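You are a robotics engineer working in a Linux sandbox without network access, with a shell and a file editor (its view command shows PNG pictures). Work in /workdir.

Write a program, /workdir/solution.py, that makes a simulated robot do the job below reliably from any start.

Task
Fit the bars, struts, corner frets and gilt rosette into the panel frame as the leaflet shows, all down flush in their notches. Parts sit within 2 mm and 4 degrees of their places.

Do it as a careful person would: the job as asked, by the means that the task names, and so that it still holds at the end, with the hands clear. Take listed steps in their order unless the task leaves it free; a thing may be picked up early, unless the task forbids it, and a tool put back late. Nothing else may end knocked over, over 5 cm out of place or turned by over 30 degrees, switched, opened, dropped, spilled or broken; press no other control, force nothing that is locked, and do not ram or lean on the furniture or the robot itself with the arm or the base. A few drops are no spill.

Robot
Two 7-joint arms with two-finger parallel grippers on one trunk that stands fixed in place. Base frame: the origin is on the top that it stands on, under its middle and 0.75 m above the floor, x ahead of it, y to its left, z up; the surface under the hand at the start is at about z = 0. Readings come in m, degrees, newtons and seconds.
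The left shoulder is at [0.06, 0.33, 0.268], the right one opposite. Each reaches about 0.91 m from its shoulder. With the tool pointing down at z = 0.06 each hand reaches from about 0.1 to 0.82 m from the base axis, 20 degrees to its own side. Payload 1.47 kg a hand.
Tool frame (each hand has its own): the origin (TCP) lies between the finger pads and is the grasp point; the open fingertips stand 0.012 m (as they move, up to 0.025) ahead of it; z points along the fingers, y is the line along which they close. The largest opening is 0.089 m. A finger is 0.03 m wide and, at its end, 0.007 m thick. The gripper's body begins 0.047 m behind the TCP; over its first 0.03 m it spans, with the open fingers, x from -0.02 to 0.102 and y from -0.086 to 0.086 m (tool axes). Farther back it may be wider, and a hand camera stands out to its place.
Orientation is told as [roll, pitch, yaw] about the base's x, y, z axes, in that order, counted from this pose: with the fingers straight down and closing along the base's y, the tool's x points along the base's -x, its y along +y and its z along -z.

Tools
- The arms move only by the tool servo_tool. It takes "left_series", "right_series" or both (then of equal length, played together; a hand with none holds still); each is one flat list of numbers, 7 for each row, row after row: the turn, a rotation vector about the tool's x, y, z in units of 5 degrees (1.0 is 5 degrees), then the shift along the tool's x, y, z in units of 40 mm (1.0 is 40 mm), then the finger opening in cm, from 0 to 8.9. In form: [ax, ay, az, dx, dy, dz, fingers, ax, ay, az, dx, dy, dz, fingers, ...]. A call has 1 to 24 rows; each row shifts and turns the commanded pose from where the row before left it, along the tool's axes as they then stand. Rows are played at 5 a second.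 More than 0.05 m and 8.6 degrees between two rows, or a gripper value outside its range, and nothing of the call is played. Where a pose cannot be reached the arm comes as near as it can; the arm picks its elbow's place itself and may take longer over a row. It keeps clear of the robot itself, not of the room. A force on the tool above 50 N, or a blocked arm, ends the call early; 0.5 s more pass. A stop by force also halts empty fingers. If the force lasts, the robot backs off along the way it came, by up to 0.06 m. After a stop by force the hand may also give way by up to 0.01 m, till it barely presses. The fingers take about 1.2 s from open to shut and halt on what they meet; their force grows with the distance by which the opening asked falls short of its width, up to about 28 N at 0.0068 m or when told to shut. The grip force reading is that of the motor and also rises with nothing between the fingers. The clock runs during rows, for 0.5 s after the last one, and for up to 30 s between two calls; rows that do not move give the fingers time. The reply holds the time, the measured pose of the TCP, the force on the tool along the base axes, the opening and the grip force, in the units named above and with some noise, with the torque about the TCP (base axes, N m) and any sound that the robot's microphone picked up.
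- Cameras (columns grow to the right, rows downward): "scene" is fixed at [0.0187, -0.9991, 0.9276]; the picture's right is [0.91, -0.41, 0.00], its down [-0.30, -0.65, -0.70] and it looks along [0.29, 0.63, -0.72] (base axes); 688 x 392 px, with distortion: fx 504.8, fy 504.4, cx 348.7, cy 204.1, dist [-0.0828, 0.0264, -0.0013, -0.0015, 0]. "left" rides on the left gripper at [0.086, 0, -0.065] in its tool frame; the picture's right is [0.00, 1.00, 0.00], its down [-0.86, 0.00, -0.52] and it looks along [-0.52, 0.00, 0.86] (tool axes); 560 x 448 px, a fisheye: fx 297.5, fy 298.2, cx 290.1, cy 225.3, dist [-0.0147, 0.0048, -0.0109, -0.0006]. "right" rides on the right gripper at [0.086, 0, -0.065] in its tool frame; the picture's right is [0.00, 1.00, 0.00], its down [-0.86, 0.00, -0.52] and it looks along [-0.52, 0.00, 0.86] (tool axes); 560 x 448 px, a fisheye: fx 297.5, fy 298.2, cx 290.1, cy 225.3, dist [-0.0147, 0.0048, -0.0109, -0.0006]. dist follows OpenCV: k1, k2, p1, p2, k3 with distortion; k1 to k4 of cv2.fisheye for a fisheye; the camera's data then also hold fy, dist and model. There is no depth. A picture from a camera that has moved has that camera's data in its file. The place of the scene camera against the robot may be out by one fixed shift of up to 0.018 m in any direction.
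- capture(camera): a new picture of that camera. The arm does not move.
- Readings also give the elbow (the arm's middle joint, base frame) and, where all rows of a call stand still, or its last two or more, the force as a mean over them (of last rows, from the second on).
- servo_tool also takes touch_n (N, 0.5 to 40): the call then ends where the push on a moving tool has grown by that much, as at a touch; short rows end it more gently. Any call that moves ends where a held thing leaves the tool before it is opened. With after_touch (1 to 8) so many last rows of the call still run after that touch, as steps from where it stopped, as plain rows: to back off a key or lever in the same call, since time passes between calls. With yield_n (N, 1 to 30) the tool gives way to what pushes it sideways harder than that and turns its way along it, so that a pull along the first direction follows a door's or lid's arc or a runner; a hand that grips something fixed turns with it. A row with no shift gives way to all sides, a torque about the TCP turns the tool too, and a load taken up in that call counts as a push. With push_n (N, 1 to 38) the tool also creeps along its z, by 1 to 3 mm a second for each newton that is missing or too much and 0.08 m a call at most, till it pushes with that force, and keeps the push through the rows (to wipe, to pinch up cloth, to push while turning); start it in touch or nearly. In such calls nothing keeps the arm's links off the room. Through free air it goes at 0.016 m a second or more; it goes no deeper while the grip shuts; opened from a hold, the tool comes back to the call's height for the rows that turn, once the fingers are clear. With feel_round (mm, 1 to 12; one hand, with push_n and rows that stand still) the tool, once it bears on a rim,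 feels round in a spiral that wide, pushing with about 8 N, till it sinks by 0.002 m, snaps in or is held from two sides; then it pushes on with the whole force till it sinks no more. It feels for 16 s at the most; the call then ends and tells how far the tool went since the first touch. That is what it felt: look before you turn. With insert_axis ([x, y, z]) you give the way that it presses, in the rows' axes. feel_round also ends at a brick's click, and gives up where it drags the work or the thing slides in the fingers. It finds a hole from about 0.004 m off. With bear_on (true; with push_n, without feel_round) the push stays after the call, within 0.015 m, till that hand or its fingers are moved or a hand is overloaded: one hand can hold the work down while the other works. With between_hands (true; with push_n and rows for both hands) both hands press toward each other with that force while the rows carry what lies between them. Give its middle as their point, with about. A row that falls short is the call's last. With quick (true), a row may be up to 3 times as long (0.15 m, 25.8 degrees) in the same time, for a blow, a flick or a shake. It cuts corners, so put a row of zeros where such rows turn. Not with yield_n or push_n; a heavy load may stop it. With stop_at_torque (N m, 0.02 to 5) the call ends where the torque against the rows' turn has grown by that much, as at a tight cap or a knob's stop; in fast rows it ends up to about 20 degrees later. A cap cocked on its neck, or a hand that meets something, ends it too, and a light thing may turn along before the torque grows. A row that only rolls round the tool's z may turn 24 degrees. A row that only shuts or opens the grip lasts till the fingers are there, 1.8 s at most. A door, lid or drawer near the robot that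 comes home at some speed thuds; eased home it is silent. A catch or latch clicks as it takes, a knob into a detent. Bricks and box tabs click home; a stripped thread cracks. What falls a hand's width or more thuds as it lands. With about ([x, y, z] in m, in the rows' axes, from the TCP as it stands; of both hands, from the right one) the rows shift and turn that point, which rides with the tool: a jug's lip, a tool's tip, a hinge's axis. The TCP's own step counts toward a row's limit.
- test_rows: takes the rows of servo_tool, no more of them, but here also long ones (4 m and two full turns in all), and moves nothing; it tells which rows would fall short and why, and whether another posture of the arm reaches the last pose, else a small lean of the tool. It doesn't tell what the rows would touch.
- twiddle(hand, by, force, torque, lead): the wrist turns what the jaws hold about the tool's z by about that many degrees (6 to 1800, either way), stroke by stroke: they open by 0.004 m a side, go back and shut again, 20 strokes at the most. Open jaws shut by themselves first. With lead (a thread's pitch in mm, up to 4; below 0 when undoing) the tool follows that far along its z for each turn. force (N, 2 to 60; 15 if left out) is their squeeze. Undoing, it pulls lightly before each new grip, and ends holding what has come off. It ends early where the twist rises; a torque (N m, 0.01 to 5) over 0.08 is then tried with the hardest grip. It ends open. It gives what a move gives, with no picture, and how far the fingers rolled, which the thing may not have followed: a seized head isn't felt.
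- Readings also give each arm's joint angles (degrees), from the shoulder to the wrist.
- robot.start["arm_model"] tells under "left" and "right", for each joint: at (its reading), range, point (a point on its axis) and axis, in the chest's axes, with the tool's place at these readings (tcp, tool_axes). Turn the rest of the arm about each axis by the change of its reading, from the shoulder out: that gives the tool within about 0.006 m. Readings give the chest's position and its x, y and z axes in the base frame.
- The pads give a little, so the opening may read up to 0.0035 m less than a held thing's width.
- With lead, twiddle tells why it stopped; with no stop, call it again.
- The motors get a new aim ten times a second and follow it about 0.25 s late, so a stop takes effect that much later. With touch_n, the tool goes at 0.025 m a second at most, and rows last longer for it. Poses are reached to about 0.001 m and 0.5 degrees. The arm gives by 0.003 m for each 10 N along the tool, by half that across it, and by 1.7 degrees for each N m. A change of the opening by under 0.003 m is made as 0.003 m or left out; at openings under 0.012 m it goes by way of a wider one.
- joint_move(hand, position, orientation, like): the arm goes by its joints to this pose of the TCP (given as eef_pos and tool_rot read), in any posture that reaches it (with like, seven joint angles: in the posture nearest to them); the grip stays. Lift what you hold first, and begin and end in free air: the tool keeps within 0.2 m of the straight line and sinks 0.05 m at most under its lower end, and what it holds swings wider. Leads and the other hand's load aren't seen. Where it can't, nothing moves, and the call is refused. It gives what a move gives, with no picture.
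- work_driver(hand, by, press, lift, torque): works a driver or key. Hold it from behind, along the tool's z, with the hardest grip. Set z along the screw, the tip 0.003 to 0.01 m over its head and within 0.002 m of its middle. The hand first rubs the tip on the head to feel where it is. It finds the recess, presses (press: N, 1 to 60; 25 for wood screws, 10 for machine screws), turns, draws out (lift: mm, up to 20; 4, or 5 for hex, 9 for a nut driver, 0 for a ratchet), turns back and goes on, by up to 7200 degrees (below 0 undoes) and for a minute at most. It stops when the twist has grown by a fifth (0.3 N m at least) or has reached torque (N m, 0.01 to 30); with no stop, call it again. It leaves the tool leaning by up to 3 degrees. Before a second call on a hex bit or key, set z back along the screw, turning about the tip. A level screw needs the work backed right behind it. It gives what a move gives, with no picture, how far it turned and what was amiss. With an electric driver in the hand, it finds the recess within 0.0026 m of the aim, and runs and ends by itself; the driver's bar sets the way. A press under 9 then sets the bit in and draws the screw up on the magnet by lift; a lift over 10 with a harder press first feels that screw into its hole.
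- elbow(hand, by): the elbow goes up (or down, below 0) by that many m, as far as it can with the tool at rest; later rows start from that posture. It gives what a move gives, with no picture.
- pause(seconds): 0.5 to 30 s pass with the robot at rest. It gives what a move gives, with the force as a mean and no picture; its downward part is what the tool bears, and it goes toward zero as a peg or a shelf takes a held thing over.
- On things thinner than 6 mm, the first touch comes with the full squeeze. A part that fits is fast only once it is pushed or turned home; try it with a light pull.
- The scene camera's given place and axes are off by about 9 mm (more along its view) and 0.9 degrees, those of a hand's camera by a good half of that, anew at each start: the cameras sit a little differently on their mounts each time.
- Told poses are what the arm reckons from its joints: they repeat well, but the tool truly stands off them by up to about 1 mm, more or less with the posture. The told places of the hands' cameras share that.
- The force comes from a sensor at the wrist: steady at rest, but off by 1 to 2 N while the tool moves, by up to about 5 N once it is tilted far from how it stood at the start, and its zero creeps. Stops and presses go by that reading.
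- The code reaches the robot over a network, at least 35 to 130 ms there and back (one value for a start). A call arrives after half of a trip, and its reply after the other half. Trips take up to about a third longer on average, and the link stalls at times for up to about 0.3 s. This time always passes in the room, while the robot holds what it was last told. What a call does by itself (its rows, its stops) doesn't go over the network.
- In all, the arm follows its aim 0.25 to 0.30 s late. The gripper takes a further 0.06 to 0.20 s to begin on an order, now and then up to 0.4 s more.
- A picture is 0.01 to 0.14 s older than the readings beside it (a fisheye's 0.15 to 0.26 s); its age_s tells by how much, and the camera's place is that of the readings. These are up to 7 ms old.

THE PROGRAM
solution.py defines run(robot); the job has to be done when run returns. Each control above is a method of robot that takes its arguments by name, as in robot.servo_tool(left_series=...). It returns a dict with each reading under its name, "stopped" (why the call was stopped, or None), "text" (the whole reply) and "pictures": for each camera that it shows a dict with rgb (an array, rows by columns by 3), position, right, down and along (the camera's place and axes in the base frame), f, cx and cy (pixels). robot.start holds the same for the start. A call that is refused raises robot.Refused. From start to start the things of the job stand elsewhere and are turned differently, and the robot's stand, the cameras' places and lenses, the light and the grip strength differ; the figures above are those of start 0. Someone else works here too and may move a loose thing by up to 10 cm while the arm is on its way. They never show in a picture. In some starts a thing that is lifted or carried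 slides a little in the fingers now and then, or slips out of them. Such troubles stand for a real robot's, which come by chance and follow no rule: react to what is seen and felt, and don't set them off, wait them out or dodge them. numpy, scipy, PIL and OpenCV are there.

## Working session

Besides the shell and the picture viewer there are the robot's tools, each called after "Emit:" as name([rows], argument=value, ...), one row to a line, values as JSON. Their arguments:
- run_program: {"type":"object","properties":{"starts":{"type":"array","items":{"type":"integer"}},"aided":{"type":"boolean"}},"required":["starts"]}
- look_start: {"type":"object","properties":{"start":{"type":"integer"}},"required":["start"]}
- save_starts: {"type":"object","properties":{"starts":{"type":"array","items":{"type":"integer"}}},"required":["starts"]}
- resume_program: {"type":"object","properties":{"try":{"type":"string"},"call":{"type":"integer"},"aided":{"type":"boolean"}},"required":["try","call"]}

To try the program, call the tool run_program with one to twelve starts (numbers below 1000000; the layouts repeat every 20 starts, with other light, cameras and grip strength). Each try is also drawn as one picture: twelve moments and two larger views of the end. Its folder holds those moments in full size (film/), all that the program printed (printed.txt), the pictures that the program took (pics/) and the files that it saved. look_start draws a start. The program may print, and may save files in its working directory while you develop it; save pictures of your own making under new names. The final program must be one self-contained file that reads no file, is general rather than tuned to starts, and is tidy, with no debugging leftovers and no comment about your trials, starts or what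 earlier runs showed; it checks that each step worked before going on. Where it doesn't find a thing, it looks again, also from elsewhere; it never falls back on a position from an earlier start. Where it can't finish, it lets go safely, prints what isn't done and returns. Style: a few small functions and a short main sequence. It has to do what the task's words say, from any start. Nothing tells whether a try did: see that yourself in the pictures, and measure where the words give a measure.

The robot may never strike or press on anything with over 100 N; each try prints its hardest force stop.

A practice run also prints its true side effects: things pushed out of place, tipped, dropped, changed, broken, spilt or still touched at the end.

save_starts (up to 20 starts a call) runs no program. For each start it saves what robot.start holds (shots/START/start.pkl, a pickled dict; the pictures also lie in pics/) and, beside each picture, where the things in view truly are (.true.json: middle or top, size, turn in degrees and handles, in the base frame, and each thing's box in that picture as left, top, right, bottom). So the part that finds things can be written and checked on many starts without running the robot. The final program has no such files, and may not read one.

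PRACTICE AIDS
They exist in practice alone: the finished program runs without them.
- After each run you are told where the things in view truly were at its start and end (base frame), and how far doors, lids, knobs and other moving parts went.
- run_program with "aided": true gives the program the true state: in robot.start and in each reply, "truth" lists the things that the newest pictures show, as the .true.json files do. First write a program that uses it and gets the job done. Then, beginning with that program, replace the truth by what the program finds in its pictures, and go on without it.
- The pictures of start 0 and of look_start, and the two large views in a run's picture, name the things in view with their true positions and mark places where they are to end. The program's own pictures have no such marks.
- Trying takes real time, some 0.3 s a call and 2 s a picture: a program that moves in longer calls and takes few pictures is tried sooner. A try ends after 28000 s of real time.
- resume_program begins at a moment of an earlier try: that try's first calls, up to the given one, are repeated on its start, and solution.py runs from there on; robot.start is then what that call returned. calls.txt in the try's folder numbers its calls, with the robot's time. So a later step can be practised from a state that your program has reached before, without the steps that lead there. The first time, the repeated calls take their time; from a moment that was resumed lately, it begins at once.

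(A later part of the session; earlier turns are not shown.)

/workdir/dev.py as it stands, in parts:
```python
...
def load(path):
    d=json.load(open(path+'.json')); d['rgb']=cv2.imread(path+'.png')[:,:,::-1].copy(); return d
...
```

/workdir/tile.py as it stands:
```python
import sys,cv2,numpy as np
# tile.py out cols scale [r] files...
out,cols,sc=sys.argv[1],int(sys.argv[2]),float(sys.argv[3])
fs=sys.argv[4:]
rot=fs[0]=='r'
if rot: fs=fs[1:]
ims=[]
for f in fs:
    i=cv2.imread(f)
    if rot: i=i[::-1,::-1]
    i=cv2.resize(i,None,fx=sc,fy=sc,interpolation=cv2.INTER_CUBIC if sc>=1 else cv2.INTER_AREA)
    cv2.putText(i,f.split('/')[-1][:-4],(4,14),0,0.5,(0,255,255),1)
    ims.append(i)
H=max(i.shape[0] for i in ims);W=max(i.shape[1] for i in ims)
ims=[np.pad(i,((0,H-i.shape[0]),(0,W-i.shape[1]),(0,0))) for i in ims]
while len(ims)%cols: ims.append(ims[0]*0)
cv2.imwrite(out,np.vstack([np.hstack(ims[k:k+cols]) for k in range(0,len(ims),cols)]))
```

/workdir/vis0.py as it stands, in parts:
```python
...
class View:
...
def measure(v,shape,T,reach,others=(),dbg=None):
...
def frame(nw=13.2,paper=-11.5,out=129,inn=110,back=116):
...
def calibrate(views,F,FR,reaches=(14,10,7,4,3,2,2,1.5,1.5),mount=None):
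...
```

View /workdir/v/a.png

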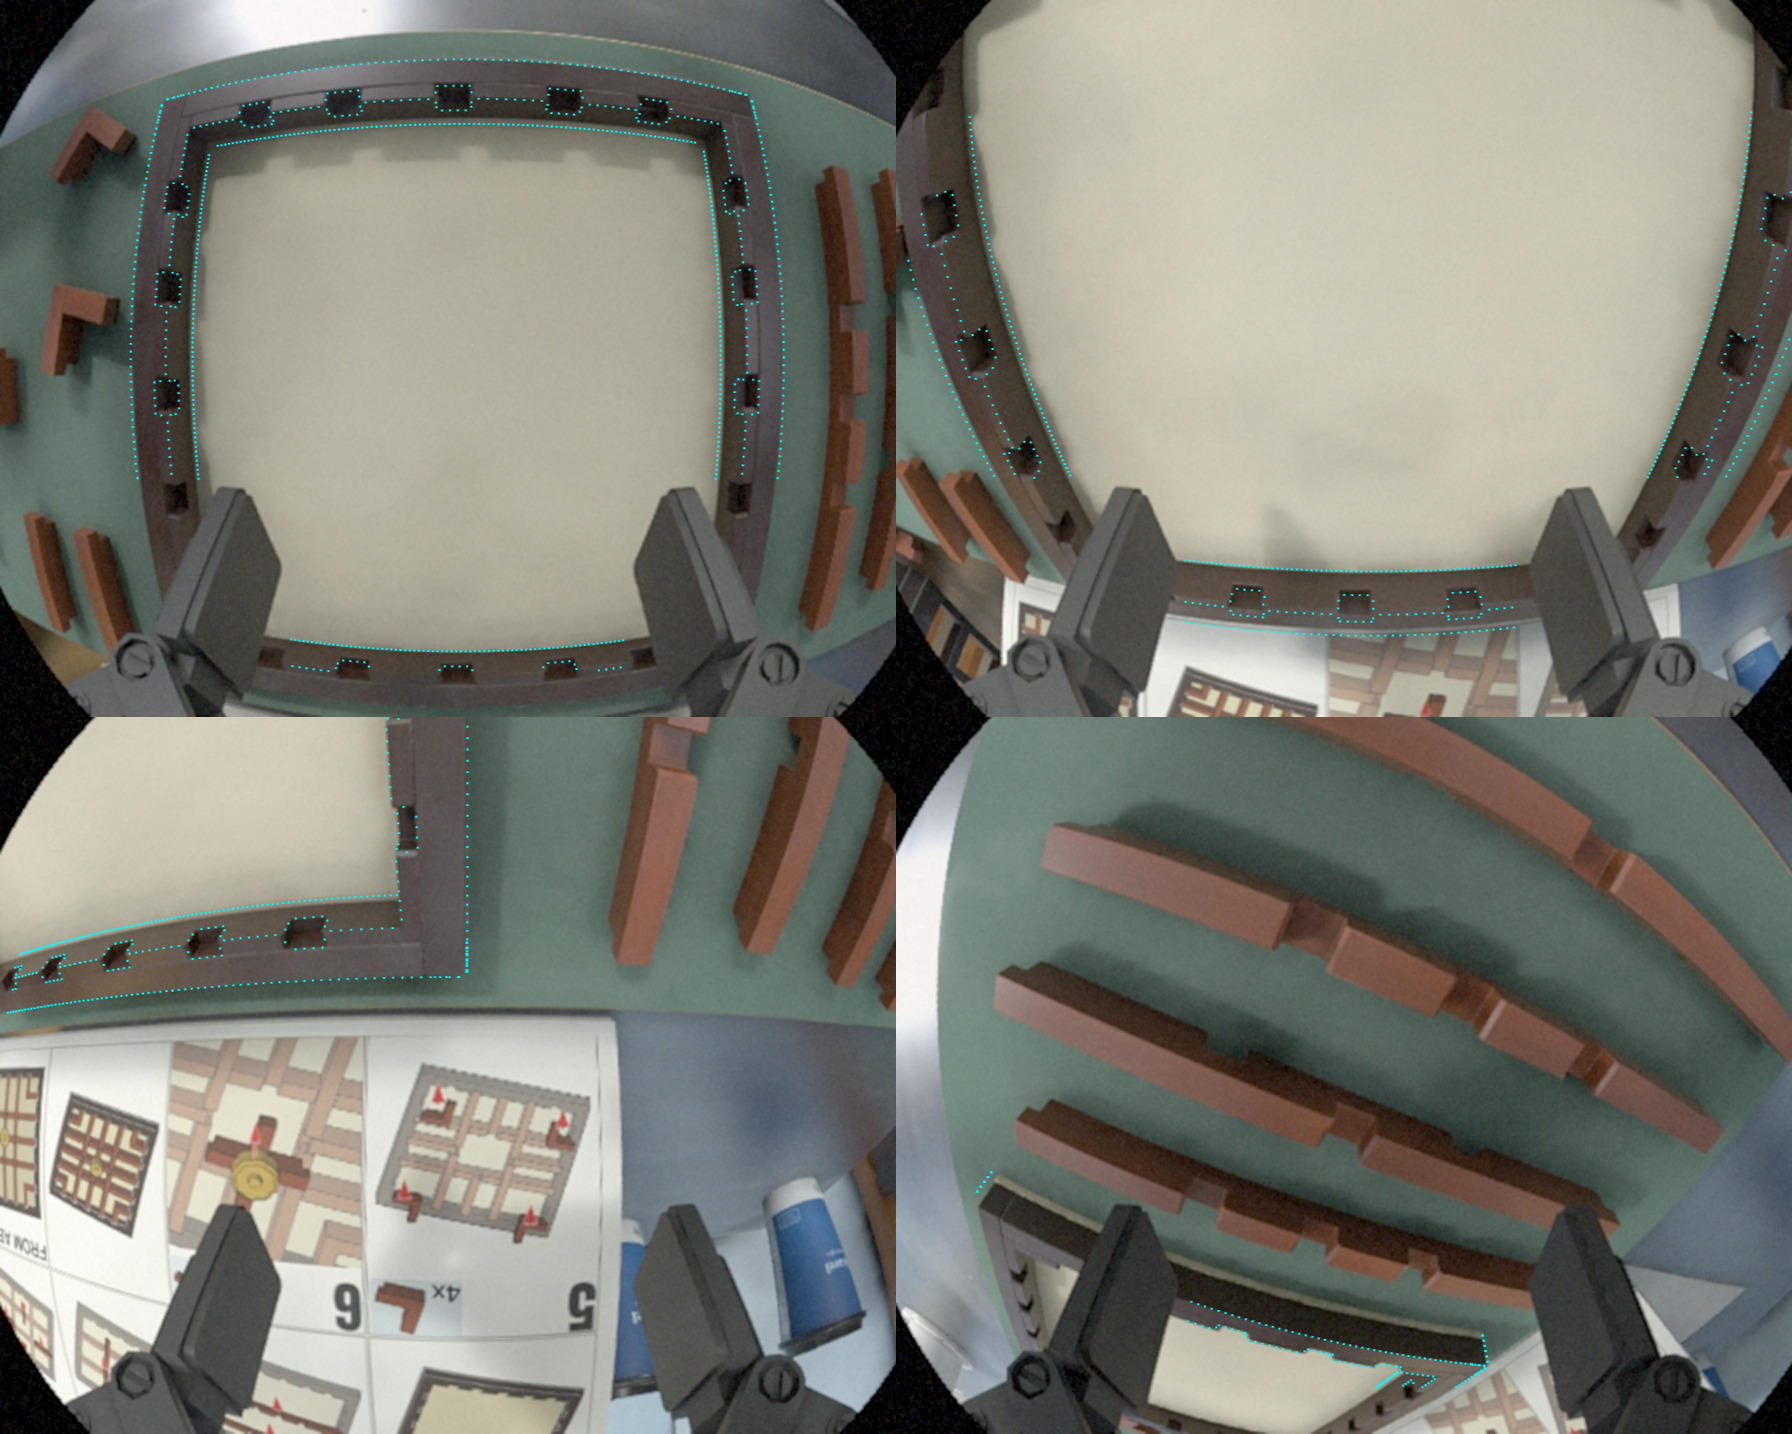

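```bash
cd /workdir; cat > explib.py <<'E'
import numpy as np, pickle
from scipy.spatial.transform import Rotation as Rot
np.set_printoptions(precision=2,suppress=True,linewidth=170)
DOWN=np.diag([-1.,1,-1])
def ori(yaw,pitch=0,roll=0):
    return Rot.from_euler('xyz',[roll,pitch,yaw],degrees=True).as_matrix()@DOWN
class H:
    def __init__(s,robot,h,log):
        s.robot,s.h,s.r,s.log=robot,h,robot.start,log; s.g=8.9
        s.sh=np.array([0.06,0.33 if h=='left' else -0.33])
        p,R=s.pose(); j7=s.r[h+'_joint angles'][6]
        s.yaw=0 if (j7<0)==(h=='left') else 360
        s.pitch=0
    def pose(s):
        return np.array(s.r[s.h+'_eef_pos']), Rot.from_euler('xyz',s.r[s.h+'_tool_rot'],degrees=True).as_matrix()@DOWN
    def rows(s,p,yaw,pitch,step=0.04):
        p0,R0=s.pose(); p=np.array(p,float)
        n=int(max(1,np.ceil(np.linalg.norm(p-p0)/step),np.ceil(np.hypot(yaw-s.yaw,pitch-s.pitch)/7.5)))
        rows=[];Rc=R0
        for i in range(1,n+1):
            R=ori(s.yaw+(yaw-s.yaw)*i/n,s.pitch+(pitch-s.pitch)*i/n)
            rows.append([float(x) for x in list(np.degrees(Rot.from_matrix(Rc.T@R).as_rotvec())/5)+list(Rc.T@(p-p0)/n/0.04)+[s.g]])
            Rc=R
        return rows
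    def go(s,p,yaw=None,pitch=0,g=None,step=0.04,wait=1,tag='',**kw):
        if g is not None: s.g=g
        yaw=s.yaw if yaw is None else yaw
        rows=s.rows(p,yaw,pitch,step)+[[0]*6+[s.g]]*wait
        for k in range(0,len(rows),24):
            s.r=s.robot.servo_tool(**{s.h+'_series':sum(rows[k:k+24],[])},**kw)
        s.yaw,s.pitch=yaw,pitch
        p1,R1=s.pose(); h=s.h
        print(tag,h[0],np.array(p)*1e3,yaw,pitch,'err',(p1-p)*1000,np.degrees(Rot.from_matrix(R1@ori(yaw,pitch).T).as_rotvec()),s.r['stopped'],s.r[h+'_joint angles'],s.r[h+'_ft_force'],s.r[h+'_finger_gap'])
        return s.r
    def shot(s,tag=''):
        c=s.robot.capture(camera=s.h)
        s.log.append((tag,s.h,c['pictures'][s.h],{k:v for k,v in s.r.items() if k not in('pictures',)},c.get('truth')))
        return c
E
cat explib.py > solution.py; cat >> solution.py <<'E'
def run(robot):
    log=[]; L=H(robot,'left',log); R=H(robot,'right',log); print(L.yaw,R.yaw)
    c=np.array([0.338,-0.026,0])
    R.go([0.35,-0.35,0.25])
    def calib(h,yaws):
        for yaw,z,pitch,back in yaws:
            d=np.array([np.cos(np.radians(yaw)),np.sin(np.radians(yaw)),0])
            h.go(c+d*back+[0,0,z],yaw,pitch); h.shot('cal')
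    calib(L,[(0,.2,20,.04),(0,.1,0,.04),(45,.12,10,.04),(90,.1,0,.04),(135,.12,10,.04),(180,.1,0,.04),(225,.1,10,.02),(270,.1,0,.04),(270,.2,25,.04)])
    L.go(c+[0,0,.07],180)
    for g in (8.9,6.5,4.5,3.0,2.0,1.2,0):
        L.go(c+[0,0,.06],g=g,wait=6); L.shot('fing')
        L.go(c+[0,0,.02],step=0.002,touch_n=2,wait=0,tag='touch')
        L.go(c+[0,0,.06])
    p=c+[0,0,.06]
    for d in ([.0003,0,0],[.0003,0,0],[0,.0005,0],[-.001,0,0],[0,0,0],[0,0,.0005],[0,-.0002,0],[0,0,0]):
        p=p+d; L.go(p,tag='small')
    L.go(c+[0,0,.08],g=8.9)
    L.go([0.348,0.13,0.07],270); L.shot('part')
    L.go([0.28,0.13,0.055],270,-15); L.shot('part')
    L.go([0.348,0.13,0.055],270,-15); L.shot('part')
    L.go([0.42,0.13,0.055],270,-15); L.shot('part')
    L.go([0.348,0.32,0.055],270,-15); L.shot('part')
    L.go([0.28,0.32,0.055],270,-15); L.shot('part')
    L.go([0.33,0.35,0.25],180)
    calib(R,[(360,.2,20,.04),(360,.1,0,.04),(315,.12,10,.04),(270,.1,0,.04),(225,.12,10,.04),(180,.1,0,.04),(135,.1,10,.02),(90,.1,0,.04),(90,.2,25,.04)][::1 if R.yaw else -1])
    R.go([0.36,-0.25,0.12],180)
    R.go([0.443,-0.20,0.055],270,-15); R.shot('part')
    R.go([0.338,-0.21,0.055],270,-15); R.shot('part')
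    R.go([0.32,-0.216,0.055],180,-15); R.shot('part')
    R.go([0.32,-0.216,0.07],180,0); R.shot('part')
    R.go([0.30,-0.367,0.1],180,0); R.shot('part')
    for x in (0.26,0.23,0.21,0.19):
        R.go([x,-0.367,0.075],180,0); R.shot('part')
    for yaw in (135,225):
        R.go([0.19,-0.367,0.075],yaw,0); R.shot('part')
    R.go([0.19,-0.367,0.075],180,-20); R.shot('part')
    R.go([0.3,-0.367,0.2],180,0)
    pickle.dump(log,open('log.pkl','wb'))
E
```

```text
(no output)
```

Emit:
run_program(starts=[13], aided=true)

```text
start 13: the program crashed; ended at 131 s after 110 calls; force stops 0; side effects: none; picture: runs/004_start13/film.png
truly, at the start (base frame, m): notched bar middle [0.348, 0.159, 0.021], turned 0.0 degrees; notched bar middle [0.348, 0.259, 0.021], turned 1.0 degrees; bridging bar middle [0.338, 0.209, 0.021], turned -1.0 degrees; bridging bar middle [0.358, 0.309, 0.021], turned 0.0 degrees; short strut middle [0.443, -0.206, 0.021], turned 2.0 degrees; short strut middle [0.443, -0.256, 0.021], turned -2.0 degrees; short strut middle [0.455, -0.282, 0.021], turned -172.0 degrees; short strut middle [0.402, -0.359, 0.021], turned 33.0 degrees; corner fret middle [0.338, -0.216, 0.021], turned -90.0 degrees; corner fret middle [0.329, -0.389, 0.021], turned -174.0 degrees; corner fret middle [0.494, -0.404, 0.021], turned -93.0 degrees; corner fret middle [0.227, -0.244, 0.021], turned -20.0 degrees; gilt rosette middle [0.19, -0.367, 0.028], turned 141.0 degrees; lattice panel leaflet middle [0.617, -0.056, 0.133], turned -92.0 degrees; panel frame middle [0.338, -0.026, 0.023], turned -90.0 degrees; green work board middle [0.338, -0.026, 0.006], turned -90.0 degrees
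truly, at the end (base frame, m): notched bar middle [0.348, 0.159, 0.021], turned 0.0 degrees; notched bar middle [0.348, 0.259, 0.021], turned 1.0 degrees; bridging bar middle [0.338, 0.209, 0.021], turned -1.0 degrees; bridging bar middle [0.358, 0.309, 0.021], turned 0.0 degrees; short strut middle [0.443, -0.206, 0.021], turned 2.0 degrees; short strut middle [0.443, -0.256, 0.021], turned -2.0 degrees; short strut middle [0.455, -0.282, 0.021], turned -172.0 degrees; short strut middle [0.402, -0.359, 0.021], turned 33.0 degrees; corner fret middle [0.338, -0.216, 0.021], turned -90.0 degrees; corner fret middle [0.329, -0.389, 0.021], turned -174.0 degrees; corner fret middle [0.494, -0.404, 0.021], turned -93.0 degrees; corner fret middle [0.227, -0.244, 0.021], turned -20.0 degrees; gilt rosette middle [0.19, -0.367, 0.028], turned 141.0 degrees; paper cup middle [0.24, -0.57, 0.075], turned -105.0 degrees; cup lid middle [0.365, -0.595, 0.009], turned -105.0 degrees; paper cup middle [0.235, -0.69, 0.075], turned -80.0 degrees
truly, parts that move: sip flap turns from 0 (shut) to 184 (open) degrees: 0 at the start, 0 to 0 on the way, 0 at the end
 0.46] None [82.7, 14.1, -27.4, 105.0, -7.6, 82.7, 146.7] [0.3, -0.2, -0.5] 0.0888
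 r [ 360. -250.  120.] 180 0 err [-0.8 -0.9  0.7] [-0.2 -0.1 -0. ] None [72.6, -39.6, -58.8, 155.1, -41.4, 56.0, 47.0] [0.0, -0.3, -0.5] 0.0888
 r [ 443. -200.   55.] 270 -15 err [-0.2  0.  -0.1] [0.1  0.19 0.15] None [131.7, -37.1, -103.9, 132.4, -57.7, 63.3, -23.9] [-0.1, 0.2, -0.6] 0.0888
 r [ 338. -210.   55.] 270 -15 err [ 0.  -0.2 -0.5] [-0.1  -0.29 -0.42] None [110.6, -33.4, -82.2, 151.9, -56.2, 59.7, -16.0] [0.3, -0.1, -0.7] 0.0888
 r [ 320. -216.   55.] 180 -15 err [-0.1  0.4  0. ] [-0.1   0.2   0.13] None [98.5, -26.8, -82.0, 152.5, -28.0, 50.7, 42.2] [0.2, 0.2, 0.1] 0.0888
 r [ 320. -216.   70.] 180 0 err [ 0.3 -0.4  0.4] [ 0.1 -0.3  0.2] None [76.3, -32.1, -60.5, 163.1, -43.2, 42.5, 54.4] [-0.1, -0.1, -0.5] 0.0888
 r [ 300. -367.  100.] 180 0 err [-0.5  0.9 -0.5] [ 0.   0.3 -0.3] None [43.3, -58.0, -58.6, 167.0, -52.6, 65.6, 31.2] [0.4, -0.1, -0.1] 0.0888
 r [ 260. -367.   75.] 180 0 err [-0.1  0.1  0.3] [-0.3 -0.2  0.2] None [31.8, -63.9, -58.0, 176.0, -56.9, 66.1, 28.0] [0.2, 0.1, -0.4] 0.0888
 r [ 230. -367.   75.] 180 0 err [ 0.7  0.  -0.5] [0.4 0.  0.2] None [22.7, -75.5, -56.5, 181.1, -56.4, 74.7, 23.4] [-0.1, -0.3, -0.1] 0.0888
 r [ 210. -367.   75.] 180 0 err [ 1.1 -0.8  1.5] [-0.1  0.2 -0.4] None [33.5, -115.2, -72.2, 181.2, -71.6, 115.0, 35.2] [0.0, -0.3, -0.2] 0.0888
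 r [ 190. -367.   75.] 180 0 err [21.  -0.9  1.4] [-0.2  0.3 -0.4] None [33.5, -115.1, -72.2, 181.2, -71.6, 115.0, 35.3] [0.1, -0.3, -0.1] 0.0888
 r [ 190. -367.   75.] 135 0 err [19.3 -1.1  2.3] [ 0.18  0.37 37.7 ] None [33.2, -115.7, -71.9, 181.2, -71.1, 115.6, 41.9] [0.4, -0.2, -0.1] 0.0888
Traceback (most recent call last):
  File "solution.py", line 74, in run
    R.go([0.19,-0.367,0.075],yaw,0); R.shot('part')
    ~~~~^^^^^^^^^^^^^^^^^^^^^^^^^^^
  File "solution.py", line 30, in go
    s.r=s.robot.servo_tool(**{s.h+'_series':sum(rows[k:k+24],[])},**kw)
        ~~~~~~~~~~~~~~~~~~^^^^^^^^^^^^^^^^^^^^^^^^^^^^^^^^^^^^^^^^^^^^^
Refused: row 1 steps farther than a row can; nothing moved
```

```bash
cd /workdir; head -75 runs/004_start13/printed.txt | sed 's/  */ /g' | cut -c1-190; ls runs/004_start13/pics | grep png | tr '\n' ' '
```

```text
0 360
 r [ 350. -350. 250.] 360 0 err [-0.1 -0.1 -0.7] [0. 0. 0.] None [54.4, -54.7, -42.7, 143.4, -33.9, 83.9, -149.6] [0.2, -0.1, -0.6] 0.0888
 l [378. -26. 200.] 0 20 err [0. 0.4 0. ] [ 0.09 -0.2 0.07] None [19.3, 15.6, 25.4, 102.9, 7.3, 77.4, -137.8] [0.1, -0.1, -0.1] 0.0888
 l [378. -26. 100.] 0 0 err [ 0.3 0.1 -0.3] [-0. 0.2 0.2] None [24.5, 12.9, 24.2, 125.0, -7.3, 43.5, -126.4] [0.1, 0.0, -0.2] 0.0888
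 l [366.28 2.28 120. ] 45 10 err [-0.78 0.02 0.2 ] [-0.07 -0.21 -0.37] None [21.4, 5.3, 22.0, 130.6, 11.2, 45.2, -100.0] [0.2, -0.2, 0.0] 0.0888
 l [338. 14. 100.] 90 0 err [0. 0.2 0.5] [0. 0. 0.3] None [26.4, 2.5, 22.2, 137.4, -1.5, 40.3, -40.0] [0.2, -0.2, 0.1] 0.0888
 l [309.72 2.28 120. ] 135 10 err [ 0.78 -0.08 -0.2 ] [ 0.07 0.07 -0.3 ] None [27.1, -7.5, 26.4, 147.2, 3.9, 29.7, 5.1] [-0.1, -0.1, 0.0] 0.0888
 l [298. -26. 100.] 180 0 err [-0.4 -0.2 0.5] [0.2 0.3 0.3] None [26.0, 4.3, 30.3, 135.6, -3.1, 41.0, 58.8] [0.2, 0.0, -0.2] 0.0888
 l [323.86 -40.14 100. ] 225 10 err [ 0.34 -0.76 0.7 ] [-0.35 -0.21 0.03] None [33.2, 10.4, 25.5, 127.9, -19.8, 46.4, 117.6] [-0.1, -0.1, 0.0] 0.0888
 l [338. -66. 100.] 270 0 err [-0.7 0.6 -1.1] [ 0.1 -0. -0.2] None [34.1, 13.7, 21.4, 123.9, -7.3, 43.6, 150.1] [0.1, -0.2, -0.1] 0.0888
 l [338. -66. 200.] 270 25 err [0.3 0.1 0. ] [ 0. 0.09 -0.06] None [44.2, 23.0, 20.3, 91.8, -18.2, 89.9, 158.3] [0.2, 0.0, 0.3] 0.0888
 l [338. -26. 70.] 180 0 err [0.1 0.3 0.4] [0. 0. 0.] None [24.6, 12.7, 27.3, 131.9, -9.6, 37.2, 59.0] [0.4, 0.0, 0.0] 0.0888
 l [338. -26. 60.] 180 0 err [ 0.4 -0.3 -0.3] [0. 0. 0.1] None [25.1, 14.3, 26.7, 132.0, -11.0, 35.6, 60.1] [0.4, 0.1, 0.2] 0.0888
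touch l [338. -26. 20.] 180 0 err [ 0.2 -0.5 8.4] [0. 0. 0.1] stopped in row 18 (left hand): the force on the tool changed by as much as was asked; the commanded pose now lies on the row's l
 l [338. -26. 60.] 180 0 err [ 0. 0.2 -0.1] [-0.1 -0.1 0.1] None [25.2, 14.1, 26.5, 132.2, -10.8, 35.5, 60.0] [0.4, -0.2, 0.1] 0.0888
 l [338. -26. 60.] 180 0 err [ 0. 0.2 -0.3] [-0.1 -0.1 -0.4] None [25.2, 14.1, 26.6, 132.2, -10.9, 35.5, 59.5] [0.1, -0.1, 0.0] 0.0647
touch l [338. -26. 20.] 180 0 err [-0.1 0. 16.1] [0.2 0.3 0.1] stopped in row 14 (left hand): the force on the tool changed by as much as was asked; the commanded pose now lies on the row's 
 l [338. -26. 60.] 180 0 err [-0.5 -0.1 -0.4] [-0.1 -0.1 0.1] None [25.4, 14.1, 26.4, 132.2, -10.8, 35.4, 60.0] [0.3, -0.4, 0.1] 0.0647
 l [338. -26. 60.] 180 0 err [0.1 0.8 0.3] [-0.1 -0.1 -0. ] None [25.2, 13.9, 26.4, 132.3, -10.6, 35.5, 59.7] [0.4, -0.1, -0.1] 0.0449
touch l [338. -26. 20.] 180 0 err [ 0.3 0.3 19.5] [-0.1 -0. 0.1] stopped in row 13 (left hand): the force on the tool changed by as much as was asked; the commanded pose now lies on the row'
 l [338. -26. 60.] 180 0 err [0.4 0. 0.1] [0. 0.2 0. ] None [25.4, 14.3, 26.3, 131.8, -10.5, 35.9, 59.6] [0.3, -0.1, -0.2] 0.0449
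 l [338. -26. 60.] 180 0 err [-0.7 0.4 0.1] [ 0.4 -0.1 0. ] None [25.8, 14.2, 26.2, 131.9, -11.2, 36.1, 60.3] [0.5, 0.0, 0.0] 0.03
touch l [338. -26. 20.] 180 0 err [-0.4 -0.3 21. ] [-0.2 -0.2 -0. ] stopped in row 12 (left hand): the force on the tool changed by as much as was asked; the commanded pose now lies on the r
 l [338. -26. 60.] 180 0 err [ 0. -0.1 -0.2] [0. 0.2 0. ] None [25.5, 14.3, 26.2, 132.0, -10.5, 35.8, 59.6] [0.3, 0.0, -0.1] 0.03
 l [338. -26. 60.] 180 0 err [ 0. -0.1 -0.3] [0. 0.2 0. ] None [25.5, 14.3, 26.2, 131.9, -10.5, 35.8, 59.6] [0.3, 0.1, -0.2] 0.0201
touch l [338. -26. 20.] 180 0 err [ 0. 0. 21.3] [ 0.1 -0.5 0. ] stopped in row 12 (left hand): the force on the tool changed by as much as was asked; the commanded pose now lies on the row's
 l [338. -26. 60.] 180 0 err [-0.1 0.2 0. ] [0. 0.2 0. ] None [25.5, 14.1, 26.2, 132.1, -10.4, 35.7, 59.5] [0.0, -0.3, 0.0] 0.0201
 l [338. -26. 60.] 180 0 err [ 0.6 -0.1 -0.2] [0. 0.2 0. ] None [25.5, 14.3, 26.2, 131.9, -10.5, 35.8, 59.5] [0.2, -0.1, 0.2] 0.0119
touch l [338. -26. 20.] 180 0 err [ 0.6 -0.7 21.2] [-0.2 -0.2 -0.1] stopped in row 12 (left hand): the force on the tool changed by as much as was asked; the commanded pose now lies on the r
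 l [338. -26. 60.] 180 0 err [0.1 0.2 0.5] [ 0. 0.3 -0.1] None [25.6, 14.1, 26.2, 132.0, -10.3, 36.0, 59.3] [0.3, -0.5, 0.5] 0.0119
 l [338. -26. 60.] 180 0 err [-0.1 0.4 -0.7] [ 0.2 -0.4 -0.1] None [26.1, 14.1, 25.8, 132.3, -11.3, 35.4, 60.4] [0.2, -0.1, 0.2] 0.0
touch l [338. -26. 20.] 180 0 err [-0.1 0.4 20.3] [ 0.1 0.2 -0.1] stopped in row 12 (left hand): the force on the tool changed by as much as was asked; the commanded pose now lies on the row
 l [338. -26. 60.] 180 0 err [-0.5 0.7 -0.3] [-0.2 -0.1 0.2] None [25.8, 13.9, 26.0, 132.5, -10.4, 35.2, 59.8] [0.2, -0.3, 0.1] 0.0
small l [338.3 -26. 60. ] 180 0 err [-0. -0.4 0.6] [-0.2 -0.1 0.2] None [25.8, 14.0, 26.0, 132.2, -10.4, 35.5, 59.7] [0.2, 0.1, 0.0] 0.0
small l [338.6 -26. 60. ] 180 0 err [-0.3 -0.6 -0.7] [ 0.1 0.4 -0.4] None [25.7, 14.4, 26.0, 131.7, -10.3, 36.0, 59.1] [0.2, -0.1, 0.3] 0.0
small l [338.6 -25.5 60. ] 180 0 err [0.4 0.4 0.4] [ 0.2 -0.3 0.2] None [26.0, 14.0, 25.7, 132.1, -11.0, 35.7, 60.2] [0.2, -0.3, 0.3] 0.0
small l [337.6 -25.5 60. ] 180 0 err [0.1 0.2 0.4] [-0.2 -0.1 0.2] None [25.7, 13.8, 26.0, 132.5, -10.3, 35.3, 59.6] [0.2, -0.3, 0.1] 0.0
small l [337.6 -25.5 60. ] 180 0 err [ 0.4 0. -0.7] [ 0. 0.4 -0.3] None [25.6, 14.3, 26.0, 132.0, -10.2, 35.9, 59.0] [0.1, -0.2, 0.0] 0.0
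small l [337.6 -25.5 60.5] 180 0 err [-0.2 -0.5 0. ] [ 0.2 -0.4 0.2] None [26.2, 13.9, 25.8, 132.2, -11.0, 35.7, 60.4] [0.2, -0.3, 0.1] 0.0
small l [337.6 -25.7 60.5] 180 0 err [-0.2 -0.2 -0.1] [-0.2 -0.1 0.2] None [25.8, 13.9, 26.0, 132.4, -10.3, 35.4, 59.7] [0.3, -0.5, 0.0] 0.0
small l [337.6 -25.7 60.5] 180 0 err [0.3 0.6 0. ] [ 0. 0.4 -0.3] None [25.6, 14.1, 26.1, 131.9, -10.1, 36.0, 58.8] [0.0, -0.4, 0.0] 0.0
 l [338. -26. 80.] 180 0 err [-0.3 -0.7 0.3] [0.2 0. 0.1] None [25.4, 11.3, 26.8, 131.4, -8.4, 39.0, 58.3] [0.1, -0.1, -0.2] 0.0578
 l [348. 130. 70.] 270 0 err [ 0.4 0.8 -0.8] [-0.1 -0.2 0.2] None [17.8, -5.4, 17.3, 153.0, 3.0, 31.9, 122.7] [0.4, -0.1, 0.2] 0.0884
 l [280. 130. 55.] 270 -15 err [0.5 0.3 0.2] [ 0. 0. -0.4] None [31.9, -15.6, 10.2, 168.8, 41.2, 21.3, 93.6] [0.1, -0.1, -0.1] 0.0884
 l [348. 130. 55.] 270 -15 err [-0.1 -0.2 -0.3] [-0. -0. 0.1] None [26.4, -4.7, 6.4, 157.9, 36.2, 22.5, 89.8] [0.3, -0.1, 0.2] 0.0884
 l [420. 130. 55.] 270 -15 err [-0.4 0.6 -0.5] [-0. 0.1 0.07] None [22.8, 5.5, 3.2, 145.2, 31.2, 26.0, 88.2] [0.3, 0.0, 0.0] 0.0884
 l [348. 320. 55.] 270 -15 err [-0.1 -0.2 1. ] [-0. -0. 0.1] None [5.8, -12.8, -11.4, 163.7, 23.7, 32.4, 64.3] [0.6, -0.3, -0.2] 0.0884
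 l [280. 320. 55.] 270 -15 err [ 0.5 -0.1 -0.6] [ 0. -0.1 0.13] None [0.1, -29.0, -9.7, 176.8, 17.7, 35.3, 67.0] [0.3, -0.3, 0.1] 0.0884
 l [330. 350. 250.] 180 0 err [ 0.5 -0.1 0.9] [-0.1 0.1 -0.1] None [14.4, -43.1, -14.8, 148.0, -10.3, 74.5, 6.2] [0.0, -0.5, -0.2] 0.0884
 r [378. -26. 200.] 360 20 err [0.3 0.8 0.8] [-0.19 0.1 -0.03] None [85.3, 13.2, -51.8, 109.5, 21.2, 80.6, -154.1] [0.2, 0.1, -0.3] 0.0888
 r [378. -26. 100.] 360 0 err [ 0.2 -0.8 -0.2] [ 0.1 0.1 -0. ] None [97.1, 9.4, -53.8, 133.3, 11.7, 41.7, -145.1] [0.3, -0.6, 0.1] 0.0888
 r [366.28 -54.28 120. ] 315 10 err [-0.08 0.38 -0.3 ] [0.14 0. 0.08] None [95.0, -1.2, -57.1, 137.2, 12.7, 45.3, -106.2] [0.3, 0.0, -0.3] 0.0888
 r [338. -66. 100.] 270 0 err [ 0.4 -0.2 -0.2] [ 0.1 -0.3 -0.2] None [87.9, -5.9, -44.7, 145.2, -6.9, 38.9, -41.1] [0.4, -0.1, -0.2] 0.0888
 r [309.72 -54.28 120. ] 225 10 err [-0.12 -0.02 0.6 ] [0.14 0.14 0.13] None [78.9, -17.2, -32.9, 154.6, -18.2, 31.1, 16.2] [0.4, -0.3, -0.5] 0.0888
 r [298. -26. 100.] 180 0 err [ 0.1 0.1 -0.7] [-0.5 0.1 0. ] None [77.4, -3.6, -25.5, 144.1, -2.8, 39.6, 54.1] [0.2, -0.3, -0.2] 0.0888
 r [323.86 -11.86 100. ] 135 10 err [ 0.44 -0.14 0.2 ] [ 0.14 0.14 -0.1 ] None [75.1, 2.4, -21.0, 137.5, -13.1, 42.6, 109.0] [0.3, -0.7, -0.4] 0.0888
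 r [338. 14. 100.] 90 0 err [-0.7 0.3 0. ] [-0.1 -0.3 -0.2] None [72.6, 6.3, -21.4, 133.1, 3.1, 40.9, 139.1] [-0.1, 0.0, -0.3] 0.0888
 r [338. 14. 200.] 90 25 err [0.4 0.2 0. ] [0.4 0.09 0.46] None [82.7, 14.1, -27.4, 105.0, -7.6, 82.7, 146.7] [0.3, -0.2, -0.5] 0.0888
 r [ 360. -250. 120.] 180 0 err [-0.8 -0.9 0.7] [-0.2 -0.1 -0. ] None [72.6, -39.6, -58.8, 155.1, -41.4, 56.0, 47.0] [0.0, -0.3, -0.5] 0.0888
 r [ 443. -200. 55.] 270 -15 err [-0.2 0. -0.1] [0.1 0.19 0.15] None [131.7, -37.1, -103.9, 132.4, -57.7, 63.3, -23.9] [-0.1, 0.2, -0.6] 0.0888
 r [ 338. -210. 55.] 270 -15 err [ 0. -0.2 -0.5] [-0.1 -0.29 -0.42] None [110.6, -33.4, -82.2, 151.9, -56.2, 59.7, -16.0] [0.3, -0.1, -0.7] 0.0888
 r [ 320. -216. 55.] 180 -15 err [-0.1 0.4 0. ] [-0.1 0.2 0.13] None [98.5, -26.8, -82.0, 152.5, -28.0, 50.7, 42.2] [0.2, 0.2, 0.1] 0.0888
 r [ 320. -216. 70.] 180 0 err [ 0.3 -0.4 0.4] [ 0.1 -0.3 0.2] None [76.3, -32.1, -60.5, 163.1, -43.2, 42.5, 54.4] [-0.1, -0.1, -0.5] 0.0888
 r [ 300. -367. 100.] 180 0 err [-0.5 0.9 -0.5] [ 0. 0.3 -0.3] None [43.3, -58.0, -58.6, 167.0, -52.6, 65.6, 31.2] [0.4, -0.1, -0.1] 0.0888
 r [ 260. -367. 75.] 180 0 err [-0.1 0.1 0.3] [-0.3 -0.2 0.2] None [31.8, -63.9, -58.0, 176.0, -56.9, 66.1, 28.0] [0.2, 0.1, -0.4] 0.0888
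 r [ 230. -367. 75.] 180 0 err [ 0.7 0. -0.5] [0.4 0. 0.2] None [22.7, -75.5, -56.5, 181.1, -56.4, 74.7, 23.4] [-0.1, -0.3, -0.1] 0.0888
 r [ 210. -367. 75.] 180 0 err [ 1.1 -0.8 1.5] [-0.1 0.2 -0.4] None [33.5, -115.2, -72.2, 181.2, -71.6, 115.0, 35.2] [0.0, -0.3, -0.2] 0.0888
 r [ 190. -367. 75.] 180 0 err [21. -0.9 1.4] [-0.2 0.3 -0.4] None [33.5, -115.1, -72.2, 181.2, -71.6, 115.0, 35.3] [0.1, -0.3, -0.1] 0.0888
 r [ 190. -367. 75.] 135 0 err [19.3 -1.1 2.3] [ 0.18 0.37 37.7 ] None [33.2, -115.7, -71.9, 181.2, -71.1, 115.6, 41.9] [0.4, -0.2, -0.1] 0.0888
Traceback (most recent call last):
 File "solution.py", line 74, in run
000_left.png 000_right.png 000_scene.png 003_left.png 005_left.png 008_left.png 010_left.png 012_left.png 015_left.png 017_left.png 019_left.png 022_left.png 026_left.png 031_left.png 036_left.png 041_left.png 046_left.png 051_left.png 056_left.png 072_left.png 074_left.png 077_left.png 079_left.png 081_left.png 083_left.png 087_right.png 089_right.png 092_right.png 094_right.png 096_right.png 099_right.png 101_right.png 103_right.png 106_right.png 110_right.png 112_right.png 114_right.png 116_right.png 119_right.png 121_right.png 123_right.png 125_right.png 127_right.png 129_right.png 
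```

View /workdir/runs/004_start13/film.png

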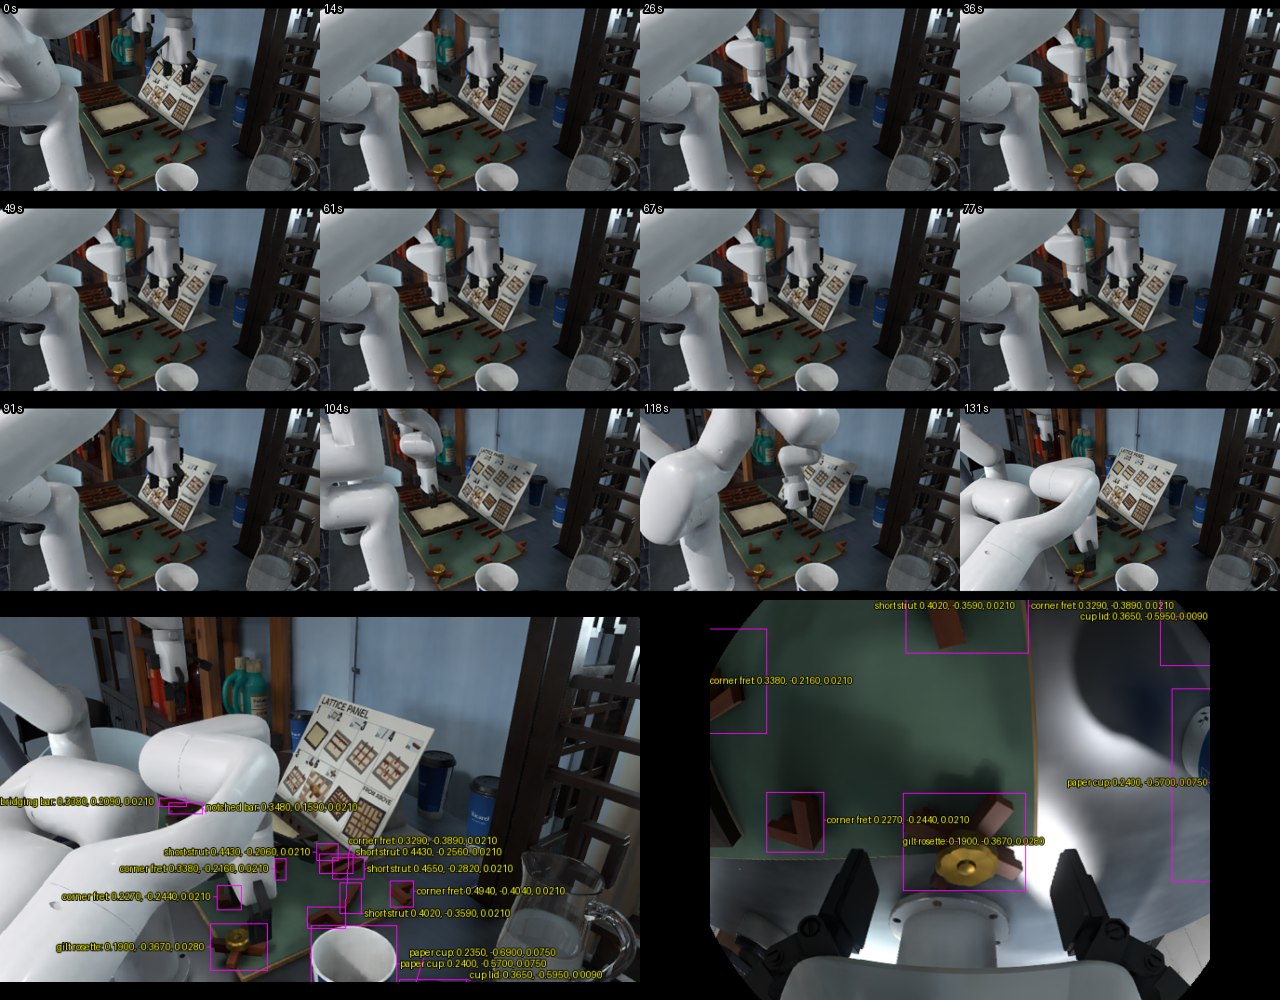

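```bash
cd /workdir; cat > t2.py <<'E'
from dev import *
from vis0 import *
import pickle
np.set_printoptions(precision=2,suppress=True,linewidth=150)
def V(n,h):
    v=View(load(f'runs/004_start13/pics/{n:03d}_{h}'))
    v.valid[:]=0; cv2.circle(v.valid,(290,225),290,1,-1); v.valid[265:,40:195]=0; v.valid[265:,370:560]=0; v.valid[400:]=0
    return v
out={}
for h,ns in (('left',(3,5,8,10,12,15,17,19,22)),('right',(87,89,92,94,96,99,101,103,106))):
  for paper in (-11.5,-10,-9):
    vs=[V(n,h) for n in ns]
    FR=frame(paper=paper)
    M,F,E=calibrate(vs,pose([0.338,-0.026,0.025]),FR,reaches=(25,20,14,10,7,4,3,2,2,1.5,1.5))
    print(h,paper,M[:3]*1e3,np.degrees(M[3:]),F[:3,3]*1e3,np.degrees(Rot.from_matrix(F[:3,:3]).as_rotvec()),'E rms',E[:,:3].std(0)*1e3)
    # residual per edge class, in mm
    cls={}
    for v in vs:
        P,g,r,w,idx=measure(v,FR,F,2.5)
        for p,o,d,gg,rr,ww in zip(FR.P[idx],FR.O[idx],FR.D[idx],g,r,w):
            k=np.argmax(abs(p[:2])); n=np.zeros(3); n[k]=np.sign(p[k])
            if abs(d[1-k])>.5: key=('along',round(abs(p[k])*1e3),round(p[2]*1e3,1)); s=gg@n
            else:
                n=np.zeros(3); n[1-k]=np.sign(p[1-k]); key=('cross' if abs(d[2])<.5 else 'vert',round(abs(p[1-k])*1e3,1),round(p[2]*1e3) if abs(d[2])<.5 else 0); s=gg@n
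            if abs(s)>900 and ww>.3: cls.setdefault(key,[]).append(rr/s*1e3)
    print('  ',' '.join(f'{k}:{np.median(x):.2f}({len(x)})' for k,x in sorted(cls.items()) if len(x)>12 and (paper==-9 or k[0]=='along')))
    out[h]=(M,F)
pickle.dump(out,open('cal13.pkl','wb'))
E
time python3 t2.py; P=runs/004_start13/pics; python3 tile.py v/a.png 3 1.1 $P/026_left.png $P/031_left.png $P/036_left.png $P/041_left.png $P/051_left.png $P/056_left.png $P/074_left.png $P/077_left.png $P/083_left.png $P/110_right.png $P/112_right.png $P/114_right.png
```

```text
left -11.5 [ 2.81 -4.14  6.83] [ 0.03 -0.07 -0.31] [337.78 -25.5   25.14] [ 0.   -0.   -0.17] E rms [0.14 0.21 0.16]
   ('along', 110, np.float64(-11.5)):0.01(2308) ('along', 110, np.float64(0.0)):-1.29(209) ('along', 110, np.float64(9.0)):-1.32(282) ('along', 116, np.float64(9.0)):-1.29(220) ('along', 129, np.float64(9.0)):-1.88(429)
left -10 [ 2.95 -3.61  5.42] [ 0.03 -0.1  -0.33] [337.83 -25.52  25.05] [ 0.   -0.   -0.15] E rms [0.1  0.17 0.16]
   ('along', 110, np.float64(-10.0)):0.04(2306) ('along', 110, np.float64(0.0)):-0.67(283) ('along', 110, np.float64(9.0)):-1.00(455) ('along', 116, np.float64(9.0)):-0.88(377) ('along', 129, np.float64(9.0)):-1.61(846)
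left -9 [ 2.89 -3.03  4.55] [ 0.07 -0.08 -0.35] [337.86 -25.54  25.02] [ 0.   -0.   -0.11] E rms [0.1  0.17 0.15]
   ('along', 110, np.float64(-9.0)):0.06(2318) ('along', 110, np.float64(0.0)):-0.04(281) ('along', 110, np.float64(9.0)):-0.42(484) ('along', 116, np.float64(9.0)):-0.40(415) ('along', 129, np.float64(9.0)):-1.03(927) ('cross', np.float64(6.6), 9):0.35(44) ('cross', np.float64(35.4), 9):-0.63(52) ('cross', np.float64(48.6), 9):0.09(57) ('cross', np.float64(72.4), 9):-0.46(30) ('cross', np.float64(85.6), 9):-0.45(28) ('vert', np.float64(6.6), 0):-0.38(97) ('vert', np.float64(35.4), 0):0.31(110) ('vert', np.float64(48.6), 0):-0.42(102) ('vert', np.float64(72.4), 0):0.22(49) ('vert', np.float64(85.6), 0):-0.82(18)
right -11.5 [  3.33  -1.12 -15.44] [ 0.02 -0.18  0.02] [338.02 -26.43  25.12] [-0.   -0.    0.17] E rms [0.17 0.19 0.16]
   ('along', 110, np.float64(-11.5)):0.00(2102) ('along', 110, np.float64(0.0)):-1.37(243) ('along', 110, np.float64(9.0)):-1.25(369) ('along', 116, np.float64(9.0)):-1.44(312) ('along', 129, np.float64(9.0)):-1.94(343)
right -10 [  3.31  -0.5  -16.81] [ 0.04 -0.17  0.  ] [338.04 -26.41  25.06] [-0.   -0.    0.19] E rms [0.13 0.15 0.16]
   ('along', 110, np.float64(-10.0)):0.03(2097) ('along', 110, np.float64(0.0)):-0.71(317) ('along', 110, np.float64(9.0)):-0.87(524) ('along', 116, np.float64(9.0)):-0.80(413) ('along', 129, np.float64(9.0)):-1.56(720)
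right -9 [  3.28  -0.03 -17.7 ] [ 0.04 -0.17  0.03] [338.07 -26.41  25.02] [ 0.   -0.    0.17] E rms [0.13 0.12 0.17]
   ('along', 110, np.float64(-9.0)):0.07(2096) ('along', 110, np.float64(0.0)):-0.12(327) ('along', 110, np.float64(9.0)):-0.30(560) ('along', 116, np.float64(9.0)):-0.24(431) ('along', 129, np.float64(9.0)):-0.93(770) ('cross', np.float64(6.6), 9):0.41(50) ('cross', np.float64(35.4), 9):-0.51(59) ('cross', np.float64(48.6), 9):0.01(61) ('cross', np.float64(72.4), 9):-0.41(37) ('cross', np.float64(85.6), 9):-0.09(36) ('vert', np.float64(6.6), 0):-0.35(99) ('vert', np.float64(35.4), 0):0.35(115) ('vert', np.float64(48.6), 0):-0.47(109) ('vert', np.float64(72.4), 0):0.29(39) ('vert', np.float64(85.6), 0):-0.26(28)
real	0m7.351s
user	0m12.186s
sys	0m0.268s
```

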